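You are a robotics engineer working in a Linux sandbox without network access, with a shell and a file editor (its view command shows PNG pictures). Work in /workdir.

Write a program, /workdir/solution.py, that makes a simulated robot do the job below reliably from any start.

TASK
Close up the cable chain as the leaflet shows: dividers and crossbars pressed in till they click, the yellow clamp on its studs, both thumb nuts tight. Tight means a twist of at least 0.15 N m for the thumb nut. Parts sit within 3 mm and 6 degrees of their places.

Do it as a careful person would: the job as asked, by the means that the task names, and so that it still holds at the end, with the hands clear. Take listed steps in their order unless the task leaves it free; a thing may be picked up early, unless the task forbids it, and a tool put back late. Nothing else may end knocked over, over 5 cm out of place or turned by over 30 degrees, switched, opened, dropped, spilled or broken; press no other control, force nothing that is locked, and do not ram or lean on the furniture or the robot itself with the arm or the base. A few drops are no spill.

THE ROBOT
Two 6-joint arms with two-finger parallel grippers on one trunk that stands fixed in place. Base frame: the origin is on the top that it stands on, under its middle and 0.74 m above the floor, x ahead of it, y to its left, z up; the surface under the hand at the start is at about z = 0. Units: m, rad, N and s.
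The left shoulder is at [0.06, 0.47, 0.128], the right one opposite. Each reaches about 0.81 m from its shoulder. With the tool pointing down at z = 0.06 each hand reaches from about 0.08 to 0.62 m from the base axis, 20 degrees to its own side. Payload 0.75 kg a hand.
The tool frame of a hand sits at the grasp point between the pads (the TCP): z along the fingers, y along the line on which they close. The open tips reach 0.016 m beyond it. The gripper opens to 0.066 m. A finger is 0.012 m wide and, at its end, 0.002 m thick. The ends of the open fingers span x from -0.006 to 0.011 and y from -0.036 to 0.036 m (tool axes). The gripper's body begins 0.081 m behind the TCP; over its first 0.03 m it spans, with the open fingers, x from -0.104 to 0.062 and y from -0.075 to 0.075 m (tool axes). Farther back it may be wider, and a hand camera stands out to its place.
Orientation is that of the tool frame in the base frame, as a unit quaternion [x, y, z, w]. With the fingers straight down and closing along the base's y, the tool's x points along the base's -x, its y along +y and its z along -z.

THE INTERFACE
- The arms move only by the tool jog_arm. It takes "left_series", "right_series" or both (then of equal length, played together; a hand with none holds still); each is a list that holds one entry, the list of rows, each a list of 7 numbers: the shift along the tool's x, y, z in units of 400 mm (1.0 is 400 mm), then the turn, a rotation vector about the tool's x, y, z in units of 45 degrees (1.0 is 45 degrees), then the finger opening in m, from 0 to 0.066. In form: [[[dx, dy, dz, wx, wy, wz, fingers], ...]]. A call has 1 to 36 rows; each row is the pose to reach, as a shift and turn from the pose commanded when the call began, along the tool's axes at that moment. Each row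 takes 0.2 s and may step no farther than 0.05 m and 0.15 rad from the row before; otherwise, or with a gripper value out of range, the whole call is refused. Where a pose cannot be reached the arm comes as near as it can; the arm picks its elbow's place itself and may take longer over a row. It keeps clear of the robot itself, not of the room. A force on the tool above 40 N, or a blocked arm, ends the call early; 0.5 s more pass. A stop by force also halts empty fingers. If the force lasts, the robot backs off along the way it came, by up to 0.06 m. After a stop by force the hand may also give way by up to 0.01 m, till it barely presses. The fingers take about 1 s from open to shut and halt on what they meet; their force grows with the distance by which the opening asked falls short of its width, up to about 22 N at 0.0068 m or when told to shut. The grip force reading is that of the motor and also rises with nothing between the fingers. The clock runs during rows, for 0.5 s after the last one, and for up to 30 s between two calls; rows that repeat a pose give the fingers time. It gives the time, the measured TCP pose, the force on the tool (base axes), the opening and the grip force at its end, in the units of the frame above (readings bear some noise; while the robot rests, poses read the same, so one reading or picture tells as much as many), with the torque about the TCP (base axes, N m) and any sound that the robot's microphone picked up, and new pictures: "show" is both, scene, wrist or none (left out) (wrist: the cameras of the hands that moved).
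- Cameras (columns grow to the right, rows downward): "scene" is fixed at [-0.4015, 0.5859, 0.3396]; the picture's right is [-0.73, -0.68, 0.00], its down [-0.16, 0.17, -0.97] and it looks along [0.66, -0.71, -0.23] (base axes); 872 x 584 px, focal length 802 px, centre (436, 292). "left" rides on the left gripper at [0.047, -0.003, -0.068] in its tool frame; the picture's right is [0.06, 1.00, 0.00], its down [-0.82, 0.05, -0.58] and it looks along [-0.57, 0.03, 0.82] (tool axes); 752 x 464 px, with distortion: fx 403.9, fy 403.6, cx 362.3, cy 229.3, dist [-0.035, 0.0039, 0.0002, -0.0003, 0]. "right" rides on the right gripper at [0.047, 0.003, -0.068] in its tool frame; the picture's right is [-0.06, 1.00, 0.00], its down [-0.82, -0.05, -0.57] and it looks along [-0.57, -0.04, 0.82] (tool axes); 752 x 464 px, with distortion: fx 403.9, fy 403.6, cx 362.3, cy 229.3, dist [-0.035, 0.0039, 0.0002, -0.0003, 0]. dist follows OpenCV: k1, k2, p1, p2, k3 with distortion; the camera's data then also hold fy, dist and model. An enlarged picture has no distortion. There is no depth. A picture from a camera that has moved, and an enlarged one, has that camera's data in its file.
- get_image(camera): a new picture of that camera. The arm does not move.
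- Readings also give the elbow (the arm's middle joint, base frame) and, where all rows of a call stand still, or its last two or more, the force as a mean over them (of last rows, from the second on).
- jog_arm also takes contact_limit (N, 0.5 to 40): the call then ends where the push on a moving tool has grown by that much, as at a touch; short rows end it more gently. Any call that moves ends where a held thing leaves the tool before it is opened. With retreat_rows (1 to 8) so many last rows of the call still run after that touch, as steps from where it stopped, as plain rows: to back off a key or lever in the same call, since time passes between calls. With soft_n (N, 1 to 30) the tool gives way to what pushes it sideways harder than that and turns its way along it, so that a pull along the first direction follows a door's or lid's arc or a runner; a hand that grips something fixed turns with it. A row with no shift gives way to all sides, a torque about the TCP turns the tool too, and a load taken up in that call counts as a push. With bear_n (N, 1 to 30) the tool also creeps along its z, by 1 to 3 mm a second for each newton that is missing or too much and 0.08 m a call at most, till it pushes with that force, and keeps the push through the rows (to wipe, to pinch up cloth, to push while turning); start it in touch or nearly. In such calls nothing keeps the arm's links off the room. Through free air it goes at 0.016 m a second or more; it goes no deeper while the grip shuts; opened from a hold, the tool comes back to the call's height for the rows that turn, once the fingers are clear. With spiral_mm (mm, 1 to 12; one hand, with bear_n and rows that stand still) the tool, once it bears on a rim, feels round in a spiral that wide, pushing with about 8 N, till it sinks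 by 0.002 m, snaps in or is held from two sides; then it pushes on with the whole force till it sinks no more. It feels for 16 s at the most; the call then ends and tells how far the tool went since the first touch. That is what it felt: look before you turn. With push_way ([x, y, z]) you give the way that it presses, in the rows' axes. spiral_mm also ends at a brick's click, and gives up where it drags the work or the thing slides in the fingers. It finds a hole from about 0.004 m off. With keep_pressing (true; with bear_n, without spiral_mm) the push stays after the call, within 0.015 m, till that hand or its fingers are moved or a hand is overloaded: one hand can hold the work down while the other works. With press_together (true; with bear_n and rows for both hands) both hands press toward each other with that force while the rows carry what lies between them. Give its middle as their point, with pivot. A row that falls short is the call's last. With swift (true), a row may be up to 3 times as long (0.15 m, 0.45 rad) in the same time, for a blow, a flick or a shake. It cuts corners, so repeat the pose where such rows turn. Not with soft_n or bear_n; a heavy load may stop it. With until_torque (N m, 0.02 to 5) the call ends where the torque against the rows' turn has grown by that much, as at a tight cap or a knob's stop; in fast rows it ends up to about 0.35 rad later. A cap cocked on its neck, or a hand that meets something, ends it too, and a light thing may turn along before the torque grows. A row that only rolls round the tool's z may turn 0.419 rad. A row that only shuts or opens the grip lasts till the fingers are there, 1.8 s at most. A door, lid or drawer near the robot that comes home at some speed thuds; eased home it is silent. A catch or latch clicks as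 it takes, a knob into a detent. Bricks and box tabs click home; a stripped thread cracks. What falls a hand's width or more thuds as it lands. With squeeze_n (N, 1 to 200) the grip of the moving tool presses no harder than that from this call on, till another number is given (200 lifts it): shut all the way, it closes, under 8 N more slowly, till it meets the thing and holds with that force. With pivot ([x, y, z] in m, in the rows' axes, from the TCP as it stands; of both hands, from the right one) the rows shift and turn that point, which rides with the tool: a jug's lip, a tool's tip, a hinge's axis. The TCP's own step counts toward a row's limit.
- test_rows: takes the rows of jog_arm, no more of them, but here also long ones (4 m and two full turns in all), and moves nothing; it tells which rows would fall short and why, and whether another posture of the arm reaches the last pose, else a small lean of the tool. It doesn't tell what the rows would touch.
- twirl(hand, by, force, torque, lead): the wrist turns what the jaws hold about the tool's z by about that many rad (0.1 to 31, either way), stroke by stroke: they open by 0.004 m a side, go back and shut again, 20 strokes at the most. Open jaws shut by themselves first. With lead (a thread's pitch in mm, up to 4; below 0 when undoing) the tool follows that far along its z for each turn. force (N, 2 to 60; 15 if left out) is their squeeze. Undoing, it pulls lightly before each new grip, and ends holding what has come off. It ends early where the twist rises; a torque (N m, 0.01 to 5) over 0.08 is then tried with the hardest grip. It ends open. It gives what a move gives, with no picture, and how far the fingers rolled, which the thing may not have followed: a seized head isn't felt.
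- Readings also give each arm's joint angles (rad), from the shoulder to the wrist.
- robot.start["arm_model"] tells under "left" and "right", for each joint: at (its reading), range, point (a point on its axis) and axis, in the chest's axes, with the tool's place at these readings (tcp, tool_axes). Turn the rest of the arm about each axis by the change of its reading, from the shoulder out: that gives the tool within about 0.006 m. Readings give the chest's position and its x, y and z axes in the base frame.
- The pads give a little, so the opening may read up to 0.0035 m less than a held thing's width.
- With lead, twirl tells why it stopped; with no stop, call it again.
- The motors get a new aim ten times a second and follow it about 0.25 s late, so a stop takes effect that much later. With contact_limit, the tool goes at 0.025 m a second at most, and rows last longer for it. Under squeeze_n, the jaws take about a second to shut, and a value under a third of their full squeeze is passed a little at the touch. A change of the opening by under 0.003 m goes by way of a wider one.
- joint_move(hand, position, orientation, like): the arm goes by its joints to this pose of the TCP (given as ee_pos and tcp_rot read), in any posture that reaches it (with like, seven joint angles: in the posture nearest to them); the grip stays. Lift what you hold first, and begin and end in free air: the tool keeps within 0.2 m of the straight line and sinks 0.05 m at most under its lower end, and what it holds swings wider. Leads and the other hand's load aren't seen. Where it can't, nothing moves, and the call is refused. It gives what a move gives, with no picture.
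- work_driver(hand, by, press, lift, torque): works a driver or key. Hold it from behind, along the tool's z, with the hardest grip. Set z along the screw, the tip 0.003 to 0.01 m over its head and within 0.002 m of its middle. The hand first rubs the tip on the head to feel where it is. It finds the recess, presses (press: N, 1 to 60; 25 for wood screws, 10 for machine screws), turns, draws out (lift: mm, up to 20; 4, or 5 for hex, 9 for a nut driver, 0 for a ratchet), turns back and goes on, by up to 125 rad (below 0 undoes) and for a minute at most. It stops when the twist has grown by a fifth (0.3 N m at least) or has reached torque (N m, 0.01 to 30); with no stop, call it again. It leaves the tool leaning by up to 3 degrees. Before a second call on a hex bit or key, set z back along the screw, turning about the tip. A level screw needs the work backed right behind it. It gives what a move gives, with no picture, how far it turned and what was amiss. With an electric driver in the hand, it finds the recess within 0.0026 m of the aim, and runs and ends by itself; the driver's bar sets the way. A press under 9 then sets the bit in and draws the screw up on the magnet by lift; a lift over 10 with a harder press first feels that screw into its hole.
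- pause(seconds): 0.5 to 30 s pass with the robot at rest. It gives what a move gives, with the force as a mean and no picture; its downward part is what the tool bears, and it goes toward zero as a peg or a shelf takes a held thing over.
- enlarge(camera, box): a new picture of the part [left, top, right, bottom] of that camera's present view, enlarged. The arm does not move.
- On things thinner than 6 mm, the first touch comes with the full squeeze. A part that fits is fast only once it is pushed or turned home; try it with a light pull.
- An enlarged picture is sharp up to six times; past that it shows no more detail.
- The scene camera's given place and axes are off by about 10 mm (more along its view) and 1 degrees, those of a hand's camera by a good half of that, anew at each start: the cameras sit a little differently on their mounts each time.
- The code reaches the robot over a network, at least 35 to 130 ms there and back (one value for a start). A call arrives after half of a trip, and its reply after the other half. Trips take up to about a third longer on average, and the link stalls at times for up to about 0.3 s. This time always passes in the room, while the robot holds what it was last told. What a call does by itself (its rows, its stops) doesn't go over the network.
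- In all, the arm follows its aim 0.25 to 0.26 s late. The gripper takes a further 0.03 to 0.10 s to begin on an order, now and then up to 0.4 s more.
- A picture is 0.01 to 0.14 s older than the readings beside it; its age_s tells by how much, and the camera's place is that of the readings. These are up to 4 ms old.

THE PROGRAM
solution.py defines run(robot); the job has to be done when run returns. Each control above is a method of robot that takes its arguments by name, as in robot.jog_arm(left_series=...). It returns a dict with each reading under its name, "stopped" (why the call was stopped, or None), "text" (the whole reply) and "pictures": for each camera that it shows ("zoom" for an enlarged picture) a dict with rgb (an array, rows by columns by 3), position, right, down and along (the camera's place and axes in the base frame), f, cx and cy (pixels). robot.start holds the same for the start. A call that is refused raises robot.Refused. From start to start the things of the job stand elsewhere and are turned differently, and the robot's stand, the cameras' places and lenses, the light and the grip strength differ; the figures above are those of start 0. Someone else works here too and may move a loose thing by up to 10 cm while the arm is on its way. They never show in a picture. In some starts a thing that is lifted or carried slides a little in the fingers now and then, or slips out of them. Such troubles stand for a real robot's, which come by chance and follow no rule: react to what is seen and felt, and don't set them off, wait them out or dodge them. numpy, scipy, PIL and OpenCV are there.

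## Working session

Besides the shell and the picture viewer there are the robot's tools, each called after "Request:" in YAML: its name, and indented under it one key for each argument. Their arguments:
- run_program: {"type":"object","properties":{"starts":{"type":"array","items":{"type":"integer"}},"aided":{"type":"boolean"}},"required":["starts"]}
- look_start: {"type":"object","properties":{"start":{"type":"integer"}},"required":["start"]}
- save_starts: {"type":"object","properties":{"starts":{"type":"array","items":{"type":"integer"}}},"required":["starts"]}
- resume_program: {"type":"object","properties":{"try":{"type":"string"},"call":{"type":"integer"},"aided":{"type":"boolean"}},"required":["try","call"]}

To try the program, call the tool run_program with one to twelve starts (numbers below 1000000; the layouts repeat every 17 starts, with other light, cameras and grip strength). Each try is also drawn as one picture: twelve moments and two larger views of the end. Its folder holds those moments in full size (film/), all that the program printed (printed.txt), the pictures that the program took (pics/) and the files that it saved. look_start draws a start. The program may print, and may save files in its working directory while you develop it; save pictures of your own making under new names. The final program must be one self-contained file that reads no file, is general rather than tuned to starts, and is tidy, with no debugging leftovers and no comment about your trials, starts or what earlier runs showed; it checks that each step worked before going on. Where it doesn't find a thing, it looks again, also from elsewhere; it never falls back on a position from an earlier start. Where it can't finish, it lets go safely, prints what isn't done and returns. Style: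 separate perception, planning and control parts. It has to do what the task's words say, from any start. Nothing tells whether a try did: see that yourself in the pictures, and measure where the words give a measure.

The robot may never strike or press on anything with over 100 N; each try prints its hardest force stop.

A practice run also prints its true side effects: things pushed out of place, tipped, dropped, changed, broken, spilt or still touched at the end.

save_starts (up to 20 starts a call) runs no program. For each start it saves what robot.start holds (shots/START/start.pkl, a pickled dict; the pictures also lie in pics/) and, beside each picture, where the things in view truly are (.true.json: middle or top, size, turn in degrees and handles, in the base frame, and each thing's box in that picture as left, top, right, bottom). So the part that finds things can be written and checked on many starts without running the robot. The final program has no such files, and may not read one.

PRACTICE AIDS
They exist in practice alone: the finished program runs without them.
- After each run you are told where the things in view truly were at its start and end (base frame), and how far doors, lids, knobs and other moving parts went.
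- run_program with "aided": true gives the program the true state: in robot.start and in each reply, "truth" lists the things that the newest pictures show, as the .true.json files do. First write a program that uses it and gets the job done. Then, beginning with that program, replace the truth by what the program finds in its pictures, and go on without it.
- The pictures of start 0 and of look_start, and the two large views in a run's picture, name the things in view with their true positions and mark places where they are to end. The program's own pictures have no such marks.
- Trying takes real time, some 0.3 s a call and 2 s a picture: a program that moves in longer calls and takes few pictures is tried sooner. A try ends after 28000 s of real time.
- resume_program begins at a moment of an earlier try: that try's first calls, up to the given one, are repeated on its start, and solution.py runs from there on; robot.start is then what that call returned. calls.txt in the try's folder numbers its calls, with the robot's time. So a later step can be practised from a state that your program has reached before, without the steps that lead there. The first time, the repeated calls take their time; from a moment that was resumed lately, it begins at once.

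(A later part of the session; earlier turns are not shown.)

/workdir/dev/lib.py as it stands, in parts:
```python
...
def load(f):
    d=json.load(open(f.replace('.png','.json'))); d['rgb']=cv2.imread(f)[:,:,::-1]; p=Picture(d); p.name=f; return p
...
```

```bash
cd /workdir; ls -la . dev dev/src runs; cat dev/src/a_head.py dev/src/b_solid.py
```

```text
.:
total 32
drwxr-xr-x  7 agent agent 4096 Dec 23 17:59 .
drwxr-xr-x 22 root  root  4096 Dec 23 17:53 ..
drwxr-xr-x  3 agent agent 4096 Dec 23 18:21 dev
drwxr-xr-x  2 agent agent 4096 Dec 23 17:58 pics
drwxr-xr-x 10 agent agent 4096 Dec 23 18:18 runs
drwxr-xr-x 19 agent agent 4096 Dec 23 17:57 shots
-rw-r--r--  1 agent agent 2747 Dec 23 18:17 solution.py
drwxr-xr-x  3 agent agent 4096 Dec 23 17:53 start0

dev:
total 104
drwxr-xr-x 3 agent agent  4096 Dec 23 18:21 .
drwxr-xr-x 7 agent agent  4096 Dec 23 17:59 ..
-rw-r--r-- 1 agent agent  2881 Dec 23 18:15 ba.py
-rw-r--r-- 1 agent agent  9187 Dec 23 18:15 ba0.pkl
-rw-r--r-- 1 agent agent 24182 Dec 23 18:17 ba1.pkl
-rw-r--r-- 1 agent agent  1551 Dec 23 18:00 base.py
-rw-r--r-- 1 agent agent  2639 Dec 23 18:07 bp.py
-rw-r--r-- 1 agent agent  2418 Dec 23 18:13 fing.py
-rw-r--r-- 1 agent agent  4281 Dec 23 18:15 geo.py
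-rw-r--r-- 1 agent agent  1183 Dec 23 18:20 kin0.py
-rw-r--r-- 1 agent agent  1423 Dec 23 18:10 lib.py
-rw-r--r-- 1 agent agent   763 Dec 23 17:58 montage.py
drwxr-xr-x 2 agent agent  4096 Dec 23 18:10 src
-rw-r--r-- 1 agent agent   533 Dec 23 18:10 t1.py
-rw-r--r-- 1 agent agent   974 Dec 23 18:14 t2.py
-rw-r--r-- 1 agent agent  1007 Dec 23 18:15 t3.py
-rw-r--r-- 1 agent agent  1009 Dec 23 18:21 t4.py
-rw-r--r-- 1 agent agent  1764 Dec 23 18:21 t5.py

dev/src:
total 32
drwxr-xr-x 2 agent agent  4096 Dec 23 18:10 .
drwxr-xr-x 3 agent agent  4096 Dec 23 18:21 ..
-rw-r--r-- 1 agent agent  1852 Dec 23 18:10 a_head.py
-rw-r--r-- 1 agent agent  3477 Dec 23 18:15 b_solid.py
-rw-r--r-- 1 agent agent 12432 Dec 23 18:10 d_vision.py

runs:
total 40
drwxr-xr-x 10 agent agent 4096 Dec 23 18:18 .
drwxr-xr-x  7 agent agent 4096 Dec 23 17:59 ..
drwxr-xr-x  3 agent agent 4096 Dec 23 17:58 002_start1
drwxr-xr-x  4 agent agent 4096 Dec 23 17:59 003_start4
drwxr-xr-x  4 agent agent 4096 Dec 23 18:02 004_start4
drwxr-xr-x  4 agent agent 4096 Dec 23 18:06 005_start4
drwxr-xr-x  4 agent agent 4096 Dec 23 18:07 006_start10
drwxr-xr-x  4 agent agent 4096 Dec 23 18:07 006_start15
drwxr-xr-x  4 agent agent 4096 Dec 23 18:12 007_start4
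drwxr-xr-x  4 agent agent 4096 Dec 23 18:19 008_start4
"""Close up a cable chain: dividers, crossbars, hose clamp and thumb nuts.

The arms are soft and read their own pose only roughly, so every precise move is steered by the
hand cameras: solid models of the parts are fitted to the edges in a picture, and the hand is
moved by the difference between where a part is and where it belongs.
"""
import cv2
import numpy as np
from scipy.spatial.transform import Rotation

MM = 0.001


# ======================================================================================
# Geometry: poses are 4 x 4 matrices
# ======================================================================================

def pose(position=(0, 0, 0), rotvec=(0, 0, 0)):
    t = np.eye(4)
    t[:3, :3] = Rotation.from_rotvec(rotvec).as_matrix()
    t[:3, 3] = position
    return t


def shift(x=0.0, y=0.0, z=0.0):
    return pose((x, y, z))


def turn(x=0.0, y=0.0, z=0.0):
    """A turn by a rotation vector in degrees."""
    return pose(rotvec=np.radians([x, y, z]))


def inverse(t):
    back = np.eye(4)
    back[:3, :3] = t[:3, :3].T
    back[:3, 3] = -t[:3, :3].T @ t[:3, 3]
    return back


def carry(t, points):
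    return np.asarray(points) @ t[:3, :3].T + t[:3, 3]


def rotvec_of(t):
    return Rotation.from_matrix(t[:3, :3]).as_rotvec()


def twist_of(t):
    return np.r_[t[:3, 3], rotvec_of(t)]


def apart(a, b):
    """Distance and angle in degrees between two poses."""
    between = inverse(a) @ b
    return np.linalg.norm(between[:3, 3]), np.degrees(np.linalg.norm(rotvec_of(between)))


def heading(t):
    """Direction in degrees of a pose's x axis, seen from above."""
    return np.degrees(np.arctan2(t[1, 0], t[0, 0]))


def wrap(angle, period=360.0):
    return (angle + period / 2) % period - period / 2


def unit(v):
    return v / np.maximum(np.linalg.norm(v, axis=-1, keepdims=True), 1e-12)


# ======================================================================================
# Solid models
# ======================================================================================

# Typical colours of the materials; every picture gets its own gain and colour cast on top.
COLOURS = {
    'table': (115, 135, 115), 'shade': (52, 60, 52), 'plate': (58, 56, 58), 'grey': (160, 154, 158),
    'floor': (115, 110, 114), 'hole': (28, 28, 28), 'red': (150, 28, 28),
    'green': (48, 130, 80), 'blue': (45, 78, 140), 'brass': (160, 115, 25),
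    'yellow': (195, 155, 38), 'steel': (155, 148, 146), 'stud': (120, 110, 100),
    'pin': (95, 88, 84), 'rack': (175, 165, 150), 'orange': (180, 92, 35),
    'finger': (26, 25, 22), 'nut': (58, 55, 55), 'unknown': (100, 100, 100),
}
MATERIAL = {name: index for index, name in enumerate(COLOURS)}


class Solid:
    """A convex body between two matching rings of corners, given in mm."""

    def __init__(self, material, ring_a, ring_b, smooth=False):
        self.material = MATERIAL[material]
        self.corners = np.vstack([ring_a, ring_b]) * MM
        count = len(ring_a)
        ring = np.arange(count)
        after = (ring + 1) % count
        faces = [[i, j, j + count, i + count] for i, j in zip(ring, after)] + [ring, ring + count]
        middle = self.corners.mean(0)
        self.normals, self.offsets = np.zeros((count + 2, 3)), np.zeros(count + 2)
        for k, face in enumerate(faces):
            points = self.corners[face]
            centre = points.mean(0)
            normal = unit(np.cross(points - centre, np.roll(points, -1, 0) - centre).sum(0))
            self.normals[k] = normal * np.sign(normal @ (centre - middle))
            self.offsets[k] = self.normals[k] @ centre
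        self.ends = self.corners[np.vstack([np.c_[ring, after], np.c_[ring, after] + count,
                                            np.c_[after, after + count]])]
        self.sides = np.vstack([np.c_[ring, np.full(count, count)],
                                np.c_[ring, np.full(count, count + 1)], np.c_[ring, after]])
        self.sharp = np.r_[np.ones(2 * count, bool), np.full(count, not smooth)]


def prism(material, outline, axis, low, high, smooth=False):
    outline = np.asarray(outline, float)
    return Solid(material, np.insert(outline, axis, low, 1), np.insert(outline, axis, high, 1),
                 smooth)


def box(material, x, y, z):
    return prism(material, [(x[0], y[0]), (x[1], y[0]), (x[1], y[1]), (x[0], y[1])], 2, *z)


def rod(material, centre, radius, axis, low, high, corners=20):
    angles = np.arange(corners) * 2 * np.pi / corners
    outline = centre + radius * np.c_[np.cos(angles), np.sin(angles)]
    return prism(material, outline, axis, low, high, smooth=True)


def around(centre, size):
    return centre - size / 2, centre + size / 2


class Model:
    """A rigid thing made of solids."""

    def __init__(self, solids):
        self.solids = solids
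        self.ends = np.vstack([s.ends for s in solids])
        self.sharp = np.concatenate([s.sharp for s in solids])
        self.owner = np.concatenate([np.full(len(s.ends), k) for k, s in enumerate(solids)])
        self.side_normals = np.vstack([s.normals[s.sides] for s in solids])
        self.corners = np.vstack([s.corners for s in solids])
        self.first_corner = np.cumsum([0] + [len(s.corners) for s in solids[:-1]])

    def __add__(self, other):
        return Model(self.solids + other.solids)
```

```bash
cd /workdir; cat dev/src/d_vision.py; cat dev/geo.py
```

```text
# ======================================================================================
# Perception: cameras, ray casting and fitting models to pictures
# ======================================================================================

PALETTE = np.log(np.array(list(COLOURS.values()), float) + 12)
LUMINANCE = np.ones(3) / 3


class Picture:
    """One picture with its lens and the pose that its camera is said to have."""

    def __init__(self, data):
        self.rgb = np.asarray(data['rgb']).astype(np.float32)
        self.height, self.width = self.rgb.shape[:2]
        self.focal = np.array([data['f'], data.get('fy', data['f'])], float)
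        self.centre = np.array([data['cx'], data['cy']], float) - 0.5
        self.k1, self.k2, self.p1, self.p2, self.k3 = data.get('dist', np.zeros(5))
        axes = np.column_stack([data['right'], data['down'], data['along']])
        self.stated = pose(data['position'], Rotation.from_matrix(axes).as_rotvec())
        self.soft = cv2.GaussianBlur(self.rgb, (0, 0), 0.7)

    def _distort(self, xy):
        x, y = xy[..., 0], xy[..., 1]
        r2 = np.minimum(x * x + y * y, 2.5)
        radial = 1 + r2 * (self.k1 + r2 * (self.k2 + r2 * self.k3))
        return np.stack([x * radial + 2 * self.p1 * x * y + self.p2 * (r2 + 2 * x * x),
                         y * radial + 2 * self.p2 * x * y + self.p1 * (r2 + 2 * y * y)], -1)

    def project(self, points):
        xy = points[..., :2] / np.maximum(points[..., 2:], 0.005)
        return self._distort(xy) * self.focal + self.centre

    def rays(self, pixels):
        """Directions with unit depth through the given pixels."""
        seen = (np.asarray(pixels, float) - self.centre) / self.focal
        xy = seen.copy()
        for _ in range(4):
            xy += seen - self._distort(xy)
        return np.concatenate([xy, np.ones_like(xy[..., :1])], -1)

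    def holds(self, pixels, margin=0):
        return np.all((pixels >= margin)
                      & (pixels <= np.array([self.width, self.height]) - 1 - margin), -1)

    def colours(self, pixels, image=None):
        """Interpolated colours at an array (n, m, 2) of pixel positions."""
        return cv2.remap(self.soft if image is None else image, pixels.astype(np.float32), None,
                         cv2.INTER_LINEAR, borderMode=cv2.BORDER_REPLICATE)


class Hits:
    """What rays meet first among things, given as pairs of model and pose in the camera frame.

    `ground` is a pose in the camera frame whose x-y plane is the table top.
    """

    def __init__(self, rays, things, ground):
        up = ground[:3, 2]
        slope = rays @ up
        self.depth = np.where(slope < -1e-3, ground[:3, 3] @ up / np.minimum(slope, -1e-3), 9.0)
        self.material = np.full(len(rays), MATERIAL['table'])
        self.normal = np.tile(up, (len(rays), 1))
        self.thing = np.full(len(rays), -1)
        self.solid = np.full(len(rays), -1)
        for index, (model, placed) in enumerate(things):
            self._cast(rays, index, model, placed)
        self.upward = self.normal @ up

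    def _cast(self, rays, index, model, placed):
        eye = inverse(placed)[:3, 3]
        corners = carry(placed, model.corners)
        flat = corners[:, :2] / np.maximum(corners[:, 2:], 1e-4)
        lows = np.minimum.reduceat(flat, model.first_corner)
        highs = np.maximum.reduceat(flat, model.first_corner)
        farthest = np.maximum.reduceat(corners[:, 2], model.first_corner)
        x, y = rays[:, 0].copy(), rays[:, 1].copy()
        local = rays @ placed[:3, :3]
        for k, solid in enumerate(model.solids):
            if farthest[k] < 0.005:
                continue
            near = np.flatnonzero((x >= lows[k, 0]) & (x <= highs[k, 0])
                                  & (y >= lows[k, 1]) & (y <= highs[k, 1]))
            if not len(near):
                continue
            slope = local[near] @ solid.normals.T
            slope[np.abs(slope) < 1e-12] = 1e-12
            reach = (solid.offsets - solid.normals @ eye) / slope
            entries = np.where(slope < 0, reach, -np.inf)
            entry = entries.max(1)
            hit = ((entry < np.where(slope > 0, reach, np.inf).min(1)) & (entry > 0)
                   & (entry < self.depth[near]))
            near = near[hit]
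            self.depth[near] = entry[hit]
            self.material[near] = solid.material
            self.normal[near] = solid.normals[entries[hit].argmax(1)] @ placed[:3, :3].T
            self.thing[near], self.solid[near] = index, k

    def expected(self):
        """Logarithm of the colour to expect: faces are darker the less they face the ceiling."""
        return PALETTE[self.material] + 0.55 * (np.clip(self.upward, 0, 1)[:, None] - 1)


class Outline:
    """Points on the visible edges of one thing, with the colours to expect on their two sides."""

    def __init__(self, picture, things, ground, which=0, spacing=5.0, clear=2.0):
        model, placed = things[which]
        edge, along = self._spread(picture, model, placed, spacing)
        direction = model.ends[edge, 1] - model.ends[edge, 0]
        points = model.ends[edge, 0] + along[:, None] * direction
        seen = carry(placed, points)
        pixels = picture.project(seen)
        tangent = unit(picture.project(carry(placed, points + 1e-4 * unit(direction))) - pixels)
        normals = tangent[:, ::-1] * [1, -1]
        offsets = np.array([-clear, -0.3, 0.3, clear])
        hits = Hits(picture.rays(pixels + offsets[:, None, None] * normals).reshape(-1, 3),
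                    things, ground)
        material, depth = hits.material.reshape(4, -1), hits.depth.reshape(4, -1)
        colour = hits.expected().reshape(4, -1, 3)
        own = ((hits.thing.reshape(4, -1) == which)
               & (hits.solid.reshape(4, -1) == model.owner[edge]))
        keep = ((own[1] | own[2]) & (np.minimum(depth[1], depth[2]) > seen[:, 2] - 3 * MM)
                & (material[0] == material[1]) & (material[2] == material[3])
                & (np.abs(colour[0] - colour[1]).max(1) < 0.25)
                & (np.abs(colour[2] - colour[3]).max(1) < 0.25)
                & (np.linalg.norm(colour[1] - colour[2], axis=1) > 0.4)
                & np.all(material != MATERIAL['unknown'], 0))
        for side in (1, 2):
            keep &= own[side] | (material[side] != MATERIAL['finger'])
        self.edge, self.along = edge[keep], along[keep]
        self.points, self.normals = points[keep], normals[keep]
        self.colours = colour[1:3, keep]
        self.materials = material[1:3, keep]

    @staticmethod
    def _spread(picture, model, placed, spacing):
        """Edge numbers and fractions along them for points about `spacing` pixels apart."""
        eye = inverse(placed)[:3, 3]
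        facing = np.einsum('esk,ek->es', model.side_normals, eye - model.ends[:, 0]) > 0
        edges = np.flatnonzero(np.where(model.sharp, facing.any(1), facing.sum(1) == 1))
        ends = carry(placed, model.ends[edges])
        length = np.linalg.norm(ends[:, 1] - ends[:, 0], axis=1)
        probes = np.maximum(3, length / (0.4 * MM)).astype(int)
        edge = np.repeat(np.arange(len(edges)), probes)
        first = np.cumsum(probes) - probes
        along = (np.arange(len(edge)) - first[edge] + 0.5) / probes[edge]
        points = ends[edge, 0] + along[:, None] * (ends[edge, 1] - ends[edge, 0])
        pixels = picture.project(points)
        steps = np.r_[0, np.linalg.norm(np.diff(pixels, axis=0), axis=1)]
        steps[first] = steps[first + 1]
        usable = (points[:, 2] > 0.02) & picture.holds(pixels, 4)
        marks = np.floor(np.cumsum(steps * usable) / spacing)
        chosen = np.r_[False, np.diff(marks) > 0]
        return edges[edge[chosen]], along[chosen]

    def match(self, picture, placed, reach):
        """Look up to `reach` pixels across each edge for the colour step that it should make.

        Returns the pixels found and a weight for each, zero where no such step is seen.
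        """
        pixels = picture.project(carry(placed, self.points))
        offsets = np.arange(-reach - 3, reach + 3.1, 0.5)
        line = pixels[:, None] + offsets[None, :, None] * self.normals[:, None]
        aside = 1.2 * (self.normals[:, ::-1] * [1, -1])[:, None]
        profile = (picture.colours(line - aside) + picture.colours(line)
                   + picture.colours(line + aside)) / 3
        logs = np.log(profile + 12)
        before, after = logs[:, 2:-10], logs[:, 10:-2]
        cast = np.median(np.r_[logs[:, :len(offsets) // 2 - 3].mean(1) - self.colours[0],
                               logs[:, len(offsets) // 2 + 4:].mean(1) - self.colours[1]], axis=0)
        wanted = self.colours[1] - self.colours[0]
        size = np.linalg.norm(wanted, axis=1)
        step = np.einsum('ntk,nk->nt', after - before, wanted / size[:, None])
        misfit = 0.0
        for seen, colour in ((before, self.colours[0]), (after, self.colours[1])):
            error = seen - (colour + cast)[:, None]
            light = error @ LUMINANCE
            misfit = misfit + (light / 0.7) ** 2 + ((error - light[..., None]) ** 2).sum(2) / 0.45 ** 2
        way = unit(np.exp(self.colours[1]) - np.exp(self.colours[0]))
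        slope = np.einsum('ntk,nk->nt', profile[:, 7:-5] - profile[:, 5:-7], way)
        peak = np.zeros_like(slope, bool)
        peak[:, 1:-1] = (slope[:, 1:-1] >= slope[:, :-2]) & (slope[:, 1:-1] > slope[:, 2:])
        score = (np.clip(step / size[:, None], 0, 1) * np.exp(-misfit / 2)
                 * (peak & (slope > 2.0) & (step > 0.15)))
        best = (score * np.exp(-0.3 * (offsets[6:-6] / reach) ** 2)).argmax(1)
        best = np.clip(best, 1, slope.shape[1] - 2)
        rows = np.arange(len(best))
        a, b, c = slope[rows, best - 1], slope[rows, best], slope[rows, best + 1]
        fine = np.clip(0.5 * (a - c) / np.minimum(a - 2 * b + c, -1e-6), -1, 1)
        found = pixels + (offsets[6:-6][best] + 0.5 * fine)[:, None] * self.normals
        weight = np.where(score[rows, best] > 0.06, np.clip(b / 12, 0.1, 1), 0.0)
        return found, weight * picture.holds(found, 2)


class Fit:
    """The pose of a thing in the camera frame, and how well the picture bears it out."""

    def __init__(self, placed, support=0.0, count=0, spread=np.full(6, np.inf)):
        self.placed, self.support, self.count, self.spread = placed, support, count, spread


def settle(picture, outline, placed, guess, slack, found, weight, scale):
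    """Gauss-Newton steps that bring the outline onto the pixels found, robust to outliers."""
    prior = np.diag(1 / np.square(slack))
    for _ in range(4):
        seen = carry(placed, outline.points)
        error = np.einsum('nk,nk->n', picture.project(seen) - found, outline.normals)
        across = outline.normals * picture.focal / seen[:, 2:]
        pull = np.c_[across, -(across * seen[:, :2]).sum(1) / seen[:, 2]] @ placed[:3, :3]
        jacobian = np.c_[pull, np.cross(outline.points, pull)]
        trust = weight / (1 + (error / scale) ** 2) ** 2 / max(1.0, scale) ** 2
        normal = jacobian.T @ (jacobian * trust[:, None]) + prior
        step = -np.linalg.solve(normal, jacobian.T @ (trust * error)
                                + prior @ twist_of(inverse(guess) @ placed))
        placed = placed @ pose(step[:3], step[3:])
    return placed, error, np.sqrt(np.diag(np.linalg.inv(normal)))


def fit_edges(picture, model, guess, slack, others=(), ground=None, reaches=(12, 6, 3),
              start=None, spacing=5.0):
    """Fit a model's pose in the camera frame to the edges in a picture.

    `slack` tells how far (m and rad, in the model's axes) the pose may lie from `guess`.
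    Without `ground` the table is the model's own x-y plane.
    """
    placed = guess if start is None else start
    for reach in reaches:
        outline = Outline(picture, [(model, placed), *others],
                          placed if ground is None else ground, spacing=spacing)
        if len(outline.points) < 8:
            return Fit(guess)
        for narrowing in (0.6, 0.3):
            found, weight = outline.match(picture, placed, reach)
            placed, error, spread = settle(picture, outline, placed, guess, slack, found, weight,
                                           max(0.8, reach * narrowing))
    agree = (weight > 0) & (np.abs(error) < 1.0)
    return Fit(placed, agree.mean(), int(agree.sum()), spread)


G=dict(pitch=60, inner=50, outer=57, top=54, notch=7.5, notchz=48, toothw=18.5, shoulder=42.5, chamf=1.0,
       disc_r=21, disc_x=60, disc_z=27, pin_r=6.3, pin_x=61, floor_w=29.5, floor_z=10, floor_lo=2, slot_x=16.8, slot_w=5.1, slot_l=15.2,
       hose_x=33.4, hose_z=20, hose_r=8, hose_a=198, hose_b=-250.5, b1_r=8.8, b1_l=13, b2_r=6.2, b2_l=24,
       stud_x=58, stud_y=-214.5, stud_top=50, stud_r=3, yb_x=71.5, yb_w=23, yb_z=19, pl_x=75, pl_a=-181, pl_b=-262, pl_z=3,
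       tab_x=74, tab_w=28, tab_z=3, br_a=-180, br_b=-198, br_z=43, br_i=51, br_o=56,
       cb_w=22, cb_l=49, cb_t=14, cb_top=54, cb_lo=46, 
       rack_x=-150, rack_w=33, rack_l=125, rack_z=12, rack_L=138, rack_b=3, dv_w=13, dv_t=2, dv_top=48, dv_c=3, dv_p=44)
def station(g, dividers=True):
    from types import SimpleNamespace as NS
    g=NS(**g); S=[]
    for k in range(6):
        y=(2.5-k)*g.pitch; h=g.pitch/2-0.2
        tn=g.toothw+(h-g.toothw)*(g.top-g.notchz)/(g.top-g.shoulder)
        for s in (-1,1):
            S.append(prism('plate',[(y-g.toothw,0),(y+g.toothw,0),(y+h,g.top-g.shoulder),(y+h,g.shoulder),(y+tn,g.notchz),(y-tn,g.notchz),(y-h,g.shoulder),(y-h,g.top-g.shoulder)],0,s*g.inner,s*g.outer))
            for t in (-1,1):
                S.append(prism('plate',[(y+t*g.notch,g.notchz),(y+t*tn,g.notchz),(y+t*g.toothw,g.top),(y+t*(g.notch+g.chamf),g.top),(y+t*g.notch,g.top-g.chamf)],0,s*g.inner,s*g.outer))
            S.append(rod('plate',(y-g.pitch/2,g.disc_z),g.disc_r,0,s*g.outer,s*g.disc_x))
            S.append(rod('pin',(y-g.pitch/2,g.disc_z),g.pin_r,0,s*g.disc_x,s*g.pin_x,12))
            if k%2: S.append(box('hole',around(s*g.slot_x,g.slot_w),around(y,g.slot_l),(g.floor_z-1,g.floor_z+0.01)))
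        S.append(box('floor',(-g.inner,g.inner),around(y,g.floor_w),(g.floor_lo,g.floor_z)))
    for m,x in (('blue',-g.hose_x),('green',0),('red',g.hose_x)):
        S.append(rod(m,(x,g.hose_z),g.hose_r,1,g.hose_b,g.hose_a))
        for y,s in ((g.hose_a,1),(g.hose_b,-1)):
            S.append(rod('brass',(x,g.hose_z),g.b1_r,1,y,y+s*g.b1_l))
            S.append(rod('brass',(x,g.hose_z),g.b2_r,1,y+s*g.b1_l,y+s*g.b2_l))
    S.append(box('yellow',(-g.yb_x,g.yb_x),around(g.stud_y,g.yb_w),(g.pl_z,g.yb_z)))
    S.append(box('steel',(-g.pl_x,g.pl_x),(g.pl_b,g.pl_a),(0,g.pl_z)))
    for s in (-1,1):
        S.append(rod('stud',(s*g.stud_x,g.stud_y),g.stud_r,2,g.yb_z,g.stud_top,12))
        S.append(box('steel',(s*g.outer,s*g.tab_x),around(2.5*g.pitch,g.tab_w),(0,g.tab_z)))
        S.append(box('steel',(s*g.br_i,s*g.br_o),(g.br_b,g.br_a),(g.pl_z,g.br_z)))
        S.append(box('grey',(s*g.cb_l,s*g.outer),around(2.5*g.pitch,g.cb_t),(g.notchz,g.cb_top)))
    S.append(box('grey',(-g.cb_l,g.cb_l),around(2.5*g.pitch,g.cb_w),(g.cb_lo,g.cb_top)))
    S.append(box('rack',around(g.rack_x,g.rack_w),(-g.rack_l,g.rack_l),(g.rack_b,g.rack_z)))
    S.append(box('rack',around(g.rack_x,g.rack_w),(-g.rack_L,g.rack_L),(0,g.rack_b)))
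    S.append(box('shade',(-g.inner,g.inner),(g.pl_a,165),(-1,0.05)))
    if dividers:
      for k in range(6):
        y=(2.5-k)*g.dv_p; x=g.rack_x
        S.append(prism('orange',[(x-g.dv_w,g.rack_z),(x+g.dv_w,g.rack_z),(x+g.dv_w,g.dv_top-g.dv_c),(x+g.dv_w-g.dv_c,g.dv_top),(x-g.dv_w+g.dv_c,g.dv_top),(x-g.dv_w,g.dv_top-g.dv_c)],1,y-g.dv_t,y+g.dv_t))
    return Model(S)

def fingers(gap):
    S=[]; h=gap/2
    for s in (-1,1):
        tip=np.array([(-2.55,h,16),(7.55,h,16),(7.55,h+1.5,16),(-2.55,h+1.5,16)])*[1,s,1]
        root=np.array([(-22.9,h+5.66,-40),(18.3,h+5.66,-40),(18.3,h+27.1,-40),(-22.9,h+27.1,-40)])*[1,s,1]
        S.append(Solid('finger',tip,root))
        S.append(box('unknown',(-30,22),(s*(h+5),s*(h+60)),(-47,-37)))
    return Model(S)
def nominal(h):
    s=1 if h=='left' else -1
    ax=np.column_stack([[0.06*s,0.9982,0],[-0.8165,0.049*s,-0.575],[-0.574,0.0345*s,0.818]])
    return pose((0.047,-0.003*s,-0.0676),Rotation.from_matrix(ax).as_rotvec())
def mount(p,h,gap=66):
    g=inverse(nominal(h)); best=None; M=fingers(gap)
    for d in [(0,0,0),(6,0,0),(-6,0,0),(0,6,0),(0,-6,0),(0,0,8),(0,0,-8)]:
        r=fit_edges(p,M,g,[.008]*3+[.003]*3,ground=g@shift(0,0,.2)@turn(180,0,0),reaches=(30,12,5,3),start=shift(*np.array(d)*MM)@g,spacing=3)
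        if best is None or r.count>best.count: best=r
    return best.placed
```

```bash
cd /workdir; cat dev/lib.py dev/base.py dev/kin0.py dev/t5.py dev/montage.py; python3 -c "
import pickle
d=pickle.load(open('dev/ba1.pkl','rb'))
print(type(d))
G=d[0] if isinstance(d,tuple) else d['G']
print({k:round(float(v),2) for k,v in G.items()})
"
```

```text
import glob, json, pickle, os, sys, time
D=os.path.dirname(os.path.abspath(__file__))
for f in sorted(glob.glob(D+'/src/*.py')):
    exec(compile(open(f).read(),f,'exec'))
exec(open(D+'/geo.py').read())
from montage import montage
np.set_printoptions(precision=2,suppress=True,linewidth=220)
def load(f):
    d=json.load(open(f.replace('.png','.json'))); d['rgb']=cv2.imread(f)[:,:,::-1]; p=Picture(d); p.name=f; return p
def overlay(pic,things,ground,which=(0,),scale=2,reach=3):
    im=cv2.resize(np.clip(pic.rgb[:,:,::-1],0,255).astype(np.uint8),None,fx=scale,fy=scale,interpolation=cv2.INTER_CUBIC)
    for w in which:
        o=Outline(pic,things,ground,w,spacing=4)
        if not len(o.points): continue
        px=pic.project(carry(things[w][1],o.points)); fo,we=o.match(pic,things[w][1],reach)
        for p,f,wt in zip(px,fo,we):
            e=np.linalg.norm(p-f); c=(0,0,255) if wt==0 else (0,255,0) if e<1 else (0,255,255)
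            cv2.circle(im,tuple(int(round(x*16)) for x in (p+0.5)*scale-0.5),int(16*max(1,scale*0.6)),c,-1,cv2.LINE_AA,4)
    return im
def render(pic,things,ground,step=2):
    u,v=np.meshgrid(np.arange(0,pic.width,step),np.arange(0,pic.height,step))
    h=Hits(pic.rays(np.stack([u,v],-1).reshape(-1,2)),things,ground)
    return (np.exp(h.expected())-12).reshape(u.shape+(3,))[:,:,::-1].clip(0,255).astype(np.uint8)
def tw(t): v=twist_of(t); return np.r_[v[:3]*1000,np.degrees(v[3:])]
import numpy as np, pickle
from scipy.spatial.transform import Rotation as Rot
np.set_printoptions(precision=4, suppress=True, linewidth=200)
def down(yaw=0.0, pitch=0.0):
    R0=np.diag([-1.,1.,-1.])
    return Rot.from_euler('z',yaw,degrees=True).as_matrix()@R0@Rot.from_euler('y',pitch,degrees=True).as_matrix()
class Bot:
    def __init__(s,robot):
        s.r=robot; s.last=robot.start; s.gap={'left':0.066,'right':0.066}; s.log=[]; s.n=0
    def call(s,name,**kw):
        r=getattr(s.r,name)(**kw); s.n+=1
        if 'left_ee_pos' in r or 'right_ee_pos' in r: s.last={**s.last,**r}
        s.log.append((s.n,name,kw,{k:v for k,v in r.items() if k!='pictures'}))
        return r
    def save(s): pickle.dump(s.log,open('log.pkl','wb'))
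    def pose(s,h): return np.array(s.last[h+'_ee_pos']),Rot.from_quat(s.last[h+'_tcp_rot']).as_matrix()
    def rel(s,h,dp,rv=(0,0,0),gap=None,step=0.03,hold=0,**kw):
        if gap is not None: s.gap[h]=gap
        dp=np.array(dp,float); rv=np.array(rv,float)
        n=int(max(1,np.ceil(np.linalg.norm(dp)/step),np.ceil(np.linalg.norm(rv)/0.14)))
        rows=[list(dp*k/n/0.4)+list(rv*k/n/(np.pi/4))+[s.gap[h]] for k in list(range(1,n+1))+[n]*hold]
        return s.call('jog_arm',**{h+'_series':[[[float(x) for x in r] for r in rows]]},**kw)
    def to(s,h,p,R,**kw):
        p0,R0=s.pose(h)
        return s.rel(h,R0.T@(np.array(p)-p0),Rot.from_matrix(R0.T@R).as_rotvec(),**kw)
    def err(s,h,p,R):
        p0,R0=s.pose(h); return (p0-np.array(p))*1000, np.degrees(Rot.from_matrix(R0@R.T).as_rotvec())
from lib import *
np.set_printoptions(precision=4,suppress=True,linewidth=220)
J6=[0,1,3,4,5,6]
class Kin:
    def __init__(s,st,h):
        m=st['arm_model'][h]; s.at=np.array(m['at'])[J6]; s.pt=np.array(m['point'])[J6]+st['chest position']; s.ax=unit(np.array(m['axis'])[J6])
        s.tool=pose(np.array(m['tcp'])+st['chest position'],Rotation.from_matrix(np.array(m['tool_axes']).T).as_rotvec())
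    def fk(s,q):
        T=np.eye(4); P=[];A=[]
        for k in range(6):
            P.append(carry(T,s.pt[k])); A.append(T[:3,:3]@s.ax[k])
            T=T@shift(*s.pt[k])@pose(rotvec=s.ax[k]*(q[k]-s.at[k]))@shift(*-s.pt[k])
        T=T@s.tool; A=np.array(A); J=np.vstack([np.cross(A,T[:3,3]-np.array(P)).T,A.T]); return T,J
    def ik(s,T,q):
        q=q.copy()
        for _ in range(30):
            F,J=s.fk(q); e=np.r_[T[:3,3]-F[:3,3],rotvec_of(T@inverse(F))]; d=np.linalg.solve(J,e); q+=d/max(1,np.abs(d).max()/0.3)
        return q
def rd(r,h): return pose(r[h+'_ee_pos'],Rotation.from_quat(r[h+'_tcp_rot']).as_rotvec())
if __name__=='__main__':
  st=pickle.load(open('../shots/4/start.pkl','rb'))
  import matplotlib; matplotlib.use('Agg'); import matplotlib.pyplot as plt
from kin0 import *
np.set_printoptions(precision=2,suppress=True,linewidth=220)
st=pickle.load(open('../shots/4/start.pkl','rb'))
G,views=pickle.load(open('ba1.pkl','rb')); T,_=pickle.load(open('ba0.pkl','rb')); W=shift(0.355,0.025,0)
M=station(G); F=fingers(66)
# add the run with small steps
prev=None
for f in sorted(glob.glob('../runs/008_start4/pics/*left.png'))[1:]:
    p=load(f); tool=p.stated@inverse(nominal('left')); g=T['left']@inverse(tool@turn(0,0,3.3))@W
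    r=fit_edges(p,M,g,[.03]*3+[.1]*3,others=[(F,T['left'])],reaches=(20,10,4,3)); views.append((f,None,r.placed))
for h in ('left','right'):
    K=Kin(st,h); rows=[]
    for name,oth,P in views:
        if h not in name or 'zoom' in name or '023_left' in name or '037_left' in name or '033_right' in name: continue
        p=load(name); tool=p.stated@inverse(nominal(h)); true=W@inverse(P)@T[h]
        q=K.at.copy(); q[5]+=np.radians(wrap(heading(tool)-180))*(1 if h=='left' else -1); q=K.ik(tool,q); _,J=K.fk(q)
        e=np.r_[true[:3,3]-tool[:3,3],rotvec_of(true@inverse(tool))]
        rows.append((name,q,J,e,tool))
    # unknowns: 6 joint offsets, 6 mount, 3 flex
    def design(q,J,tool):
        R=tool[:3,:3]; Z=np.zeros((3,3))
        return np.c_[J,np.block([[R,Z],[Z,R]]),J[:,1]*J[2,1],J[:,2]*J[2,2]]
    w=np.array([1000]*3+[57.3*4]*3)
    A=np.vstack([design(q,J,t)*w[:,None] for n,q,J,e,t in rows]); b=np.concatenate([e*w for n,q,J,e,t in rows])
    pr=np.array([.05]*6+[.003]*3+[.01]*3+[.05]*2)
    x=np.linalg.solve(A.T@A+np.diag(1/pr**2),A.T@b); print(h,'dq deg',np.degrees(x[:6]),'mount',x[6:9]*1000,np.degrees(x[9:12]),'flex',x[12:])
    for n,q,J,e,t in rows:
        r=e-design(q,J,t)@x; print(n[8:],r[:3]*1000,np.degrees(r[3:]),'joint',np.degrees(np.linalg.solve(J,r)))
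import sys, cv2, numpy as np
def montage(imgs, cols, scale=1.0):
    imgs=[cv2.resize(i,None,fx=scale,fy=scale,interpolation=cv2.INTER_AREA if scale<1 else cv2.INTER_CUBIC) for i in imgs]
    h=max(i.shape[0] for i in imgs); w=max(i.shape[1] for i in imgs)
    rows=(len(imgs)+cols-1)//cols
    M=np.zeros((rows*h,cols*w,3),np.uint8)
    for k,i in enumerate(imgs):
        r,c=divmod(k,cols); M[r*h:r*h+i.shape[0],c*w:c*w+i.shape[1]]=i
    return M
if __name__=='__main__':
    out=sys.argv[1]; cols=int(sys.argv[2]); scale=float(sys.argv[3])
    ims=[]
    for f in sys.argv[4:]:
        im=cv2.imread(f); cv2.putText(im,'/'.join(f.split('/')[-3:]),(5,20),cv2.FONT_HERSHEY_SIMPLEX,0.6,(0,255,255),2); ims.append(im)
    cv2.imwrite(out,montage(ims,cols,scale))Traceback (most recent call last):
  File "<string>", line 3, in <module>
    d=pickle.load(open('dev/ba1.pkl','rb'))
ModuleNotFoundError: No module named 'lib'
```

```bash
cd /workdir/dev; python3 -c "
from lib import *
G,views=pickle.load(open('ba1.pkl','rb'))
print({k:round(float(v),2) for k,v in G.items()})
"; cat ../solution.py; ls ../runs/*/ ../runs/004_start4/pics | head -100
```

```text
{'pitch': 60.0, 'inner': 49.98, 'outer': 56.92, 'top': 53.91, 'notch': 7.45, 'notchz': 45.95, 'toothw': 19.5, 'shoulder': 39.64, 'chamf': 1.01, 'disc_r': 20.97, 'disc_x': 58.8, 'disc_z': 24.96, 'pin_r': 5.95, 'pin_x': 60.07, 'floor_w': 29.97, 'floor_z': 7.83, 'floor_lo': 2.0, 'slot_x': 17.02, 'slot_w': 5.12, 'slot_l': 15.01, 'hose_x': 34.01, 'hose_z': 16.04, 'hose_r': 7.99, 'hose_a': 199.98, 'hose_b': -249.94, 'b1_r': 8.8, 'b1_l': 12.11, 'b2_r': 6.3, 'b2_l': 23.68, 'stud_x': 57.98, 'stud_y': -214.98, 'stud_top': 47.64, 'stud_r': 2.96, 'yb_x': 71.92, 'yb_w': 23.74, 'yb_z': 15.52, 'pl_x': 74.87, 'pl_a': -181.16, 'pl_b': -262.26, 'pl_z':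 2.87, 'tab_x': 74.44, 'tab_w': 29.14, 'tab_z': 4.39, 'br_a': -181.26, 'br_b': -199.88, 'br_z': 39.65, 'br_i': 50.32, 'br_o': 56.55, 'cb_w': 21.8, 'cb_l': 48.85, 'cb_t': 14.2, 'cb_top': 53.51, 'cb_lo': 46.56, 'rack_x': -149.96, 'rack_w': 33.87, 'rack_l': 124.91, 'rack_z': 10.92, 'rack_L': 138.93, 'rack_b': 3.0, 'dv_w': 12.86, 'dv_t': 1.97, 'dv_top': 48.0, 'dv_c': 2.98, 'dv_p': 44.0}
import numpy as np, pickle
from scipy.spatial.transform import Rotation as Rot
np.set_printoptions(precision=4, suppress=True, linewidth=200)
def down(yaw=0.0, pitch=0.0):
    R0=np.diag([-1.,1.,-1.])
    return Rot.from_euler('z',yaw,degrees=True).as_matrix()@R0@Rot.from_euler('y',pitch,degrees=True).as_matrix()
class Bot:
    def __init__(s,robot):
        s.r=robot; s.last=robot.start; s.gap={'left':0.066,'right':0.066}; s.log=[]; s.n=0
    def call(s,name,**kw):
        r=getattr(s.r,name)(**kw); s.n+=1
        if 'left_ee_pos' in r or 'right_ee_pos' in r: s.last={**s.last,**r}
        s.log.append((s.n,name,kw,{k:v for k,v in r.items() if k!='pictures'}))
        return r
    def save(s): pickle.dump(s.log,open('log.pkl','wb'))
    def pose(s,h): return np.array(s.last[h+'_ee_pos']),Rot.from_quat(s.last[h+'_tcp_rot']).as_matrix()
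    def rel(s,h,dp,rv=(0,0,0),gap=None,step=0.03,hold=0,**kw):
        if gap is not None: s.gap[h]=gap
        dp=np.array(dp,float); rv=np.array(rv,float)
        n=int(max(1,np.ceil(np.linalg.norm(dp)/step),np.ceil(np.linalg.norm(rv)/0.14)))
        rows=[list(dp*k/n/0.4)+list(rv*k/n/(np.pi/4))+[s.gap[h]] for k in list(range(1,n+1))+[n]*hold]
        return s.call('jog_arm',**{h+'_series':[[[float(x) for x in r] for r in rows]]},**kw)
    def to(s,h,p,R,**kw):
        p0,R0=s.pose(h)
        return s.rel(h,R0.T@(np.array(p)-p0),Rot.from_matrix(R0.T@R).as_rotvec(),**kw)
    def err(s,h,p,R):
        p0,R0=s.pose(h); return (p0-np.array(p))*1000, np.degrees(Rot.from_matrix(R0@R.T).as_rotvec())
def run(robot):
    b=Bot(robot)
    b.to('right',[0.3,-0.42,0.25],down(0))
    h='left'; P=[0.35,0.06,0.09]; R=down(90)
    b.to(h,P,R); b.to(h,P,R,show='wrist')
    def step(tag,d,**kw):
        r=b.rel(h,R.T@np.array(d)/1000,**kw); e=b.err(h,P,R)
        print(tag,d,e[0],e[1].round(2),r[h+'_wrist_force'],r[h+'_joint angles'],r['time_s'])
    for ax in range(3):
        for k,s in enumerate([1.5]*4+[-1.5]*8+[1.5]*4):
            d=[0,0,0]; d[ax]=s; step('s',d,show='wrist' if k in (3,11) else 'none')
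    def dither(d,amp,n=10,**kw):
        rows=[]
        for k in range(n):
            a=amp*(1-k/n)*(-1)**k
            v=R.T@(np.array(d)+a*np.array([1,0.3,1]))/1000
            rows.append(list(v/0.4)+[0,0,0,0.066])
        rows.append(list(R.T@np.array(d)/1000/0.4)+[0,0,0,0.066])
        r=b.call('jog_arm',left_series=[[[float(x) for x in r] for r in rows]],**kw); e=b.err(h,P,R)
        print('dither',d,amp,e[0],e[1].round(2),r[h+'_wrist_force'],r[h+'_joint angles'],r['time_s'])
    for d in ([0,0,0],[1,0,0],[1,0,0],[-1,0,0],[0,1,0],[0,-1,0],[0,0,1]): dither(d,8,show='wrist')
    for k in range(3):
        r=b.call('pause',seconds=2); print('pause',b.err(h,P,R))
    b.save()
../runs/002_start1/:
pics

../runs/003_start4/:
calls.txt
film
film.png
pics
printed.txt
solution.py

../runs/004_start4/:
calls.txt
film
film.png
log.pkl
pics
printed.txt
solution.py

../runs/004_start4/pics:
000_left.json
000_left.png
000_right.json
000_right.png
000_scene.json
000_scene.png
003_left.json
003_left.png
006_left.json
006_left.png
008_left.json
008_left.png
011_left.json
011_left.png
013_left.json
013_left.png
015_left.json
015_left.png
018_left.json
018_left.png
020_left.json
020_left.png
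023_left.json
023_left.png
025_right.json
025_right.png
028_right.json
028_right.png
030_right.json
030_right.png
033_right.json
033_right.png
035_right.json
035_right.png
038_right.json
038_right.png

../runs/005_start4/:
calls.txt
film
film.png
log.pkl
pics
printed.txt
solution.py

../runs/006_start10/:
calls.txt
film
film.png
pics
printed.txt
solution.py

../runs/006_start15/:
calls.txt
film
film.png
pics
printed.txt
solution.py

../runs/007_start4/:
calls.txt
film
film.png
log.pkl
pics
printed.txt
solution.py

../runs/008_start4/:
calls.txt
film
film.png
log.pkl
pics
printed.txt
solution.py
```

View /workdir/start0/pics/000_scene.png

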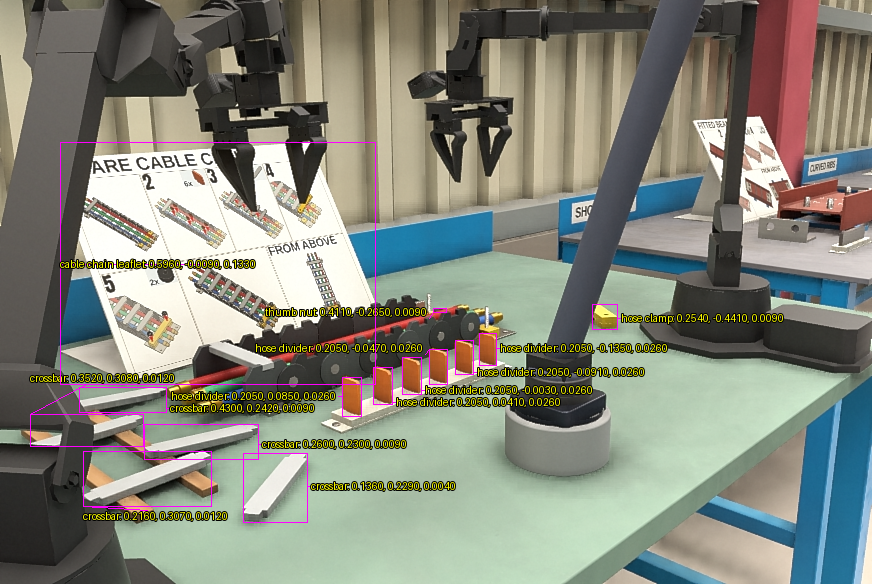

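```bash
cd /workdir; python3 dev/montage.py pics/m1.png 3 0.8 runs/004_start4/pics/{003,008,013,018}_left.png runs/004_start4/pics/{025,028,030,035,038}_right.png; ls runs/005_start4/pics/*.png runs/006*/pics/*.png runs/007*/pics/*.png | tr '\n' ' '
```

```text
runs/005_start4/pics/000_left.png runs/005_start4/pics/000_right.png runs/005_start4/pics/000_scene.png runs/005_start4/pics/003_left.png runs/005_start4/pics/006_left.png runs/005_start4/pics/007_zoom.png runs/005_start4/pics/009_left.png runs/005_start4/pics/010_zoom.png runs/005_start4/pics/011_zoom.png runs/005_start4/pics/014_left.png runs/005_start4/pics/016_left.png runs/005_start4/pics/019_left.png runs/005_start4/pics/021_left.png runs/005_start4/pics/024_left.png runs/005_start4/pics/025_zoom.png runs/005_start4/pics/027_left.png runs/005_start4/pics/029_left.png runs/005_start4/pics/031_zoom.png runs/005_start4/pics/033_left.png runs/005_start4/pics/034_zoom.png runs/005_start4/pics/037_left.png runs/005_start4/pics/039_right.png runs/005_start4/pics/042_right.png runs/005_start4/pics/043_zoom.png runs/005_start4/pics/045_right.png runs/005_start4/pics/048_right.png runs/005_start4/pics/050_right.png runs/005_start4/pics/053_right.png runs/005_start4/pics/055_right.png runs/005_start4/pics/058_right.png runs/006_start10/pics/000_left.png runs/006_start10/pics/000_right.png runs/006_start10/pics/000_scene.png runs/006_start10/pics/003_zoom.png runs/006_start10/pics/004_zoom.png runs/006_start10/pics/005_zoom.png runs/006_start10/pics/006_zoom.png runs/006_start10/pics/007_zoom.png runs/006_start15/pics/000_left.png runs/006_start15/pics/000_right.png runs/006_start15/pics/000_scene.png runs/006_start15/pics/004_zoom.png runs/006_start15/pics/005_zoom.png runs/006_start15/pics/006_zoom.png runs/006_start15/pics/007_zoom.png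 runs/006_start15/pics/008_zoom.png runs/007_start4/pics/000_left.png runs/007_start4/pics/000_right.png runs/007_start4/pics/000_scene.png runs/007_start4/pics/007_left.png runs/007_start4/pics/008_right.png runs/007_start4/pics/009_left.png runs/007_start4/pics/011_right.png runs/007_start4/pics/012_left.png runs/007_start4/pics/013_right.png runs/007_start4/pics/015_left.png runs/007_start4/pics/016_right.png runs/007_start4/pics/017_left.png runs/007_start4/pics/019_right.png runs/007_start4/pics/024_zoom.png runs/007_start4/pics/027_zoom.png runs/007_start4/pics/031_zoom.png 
```

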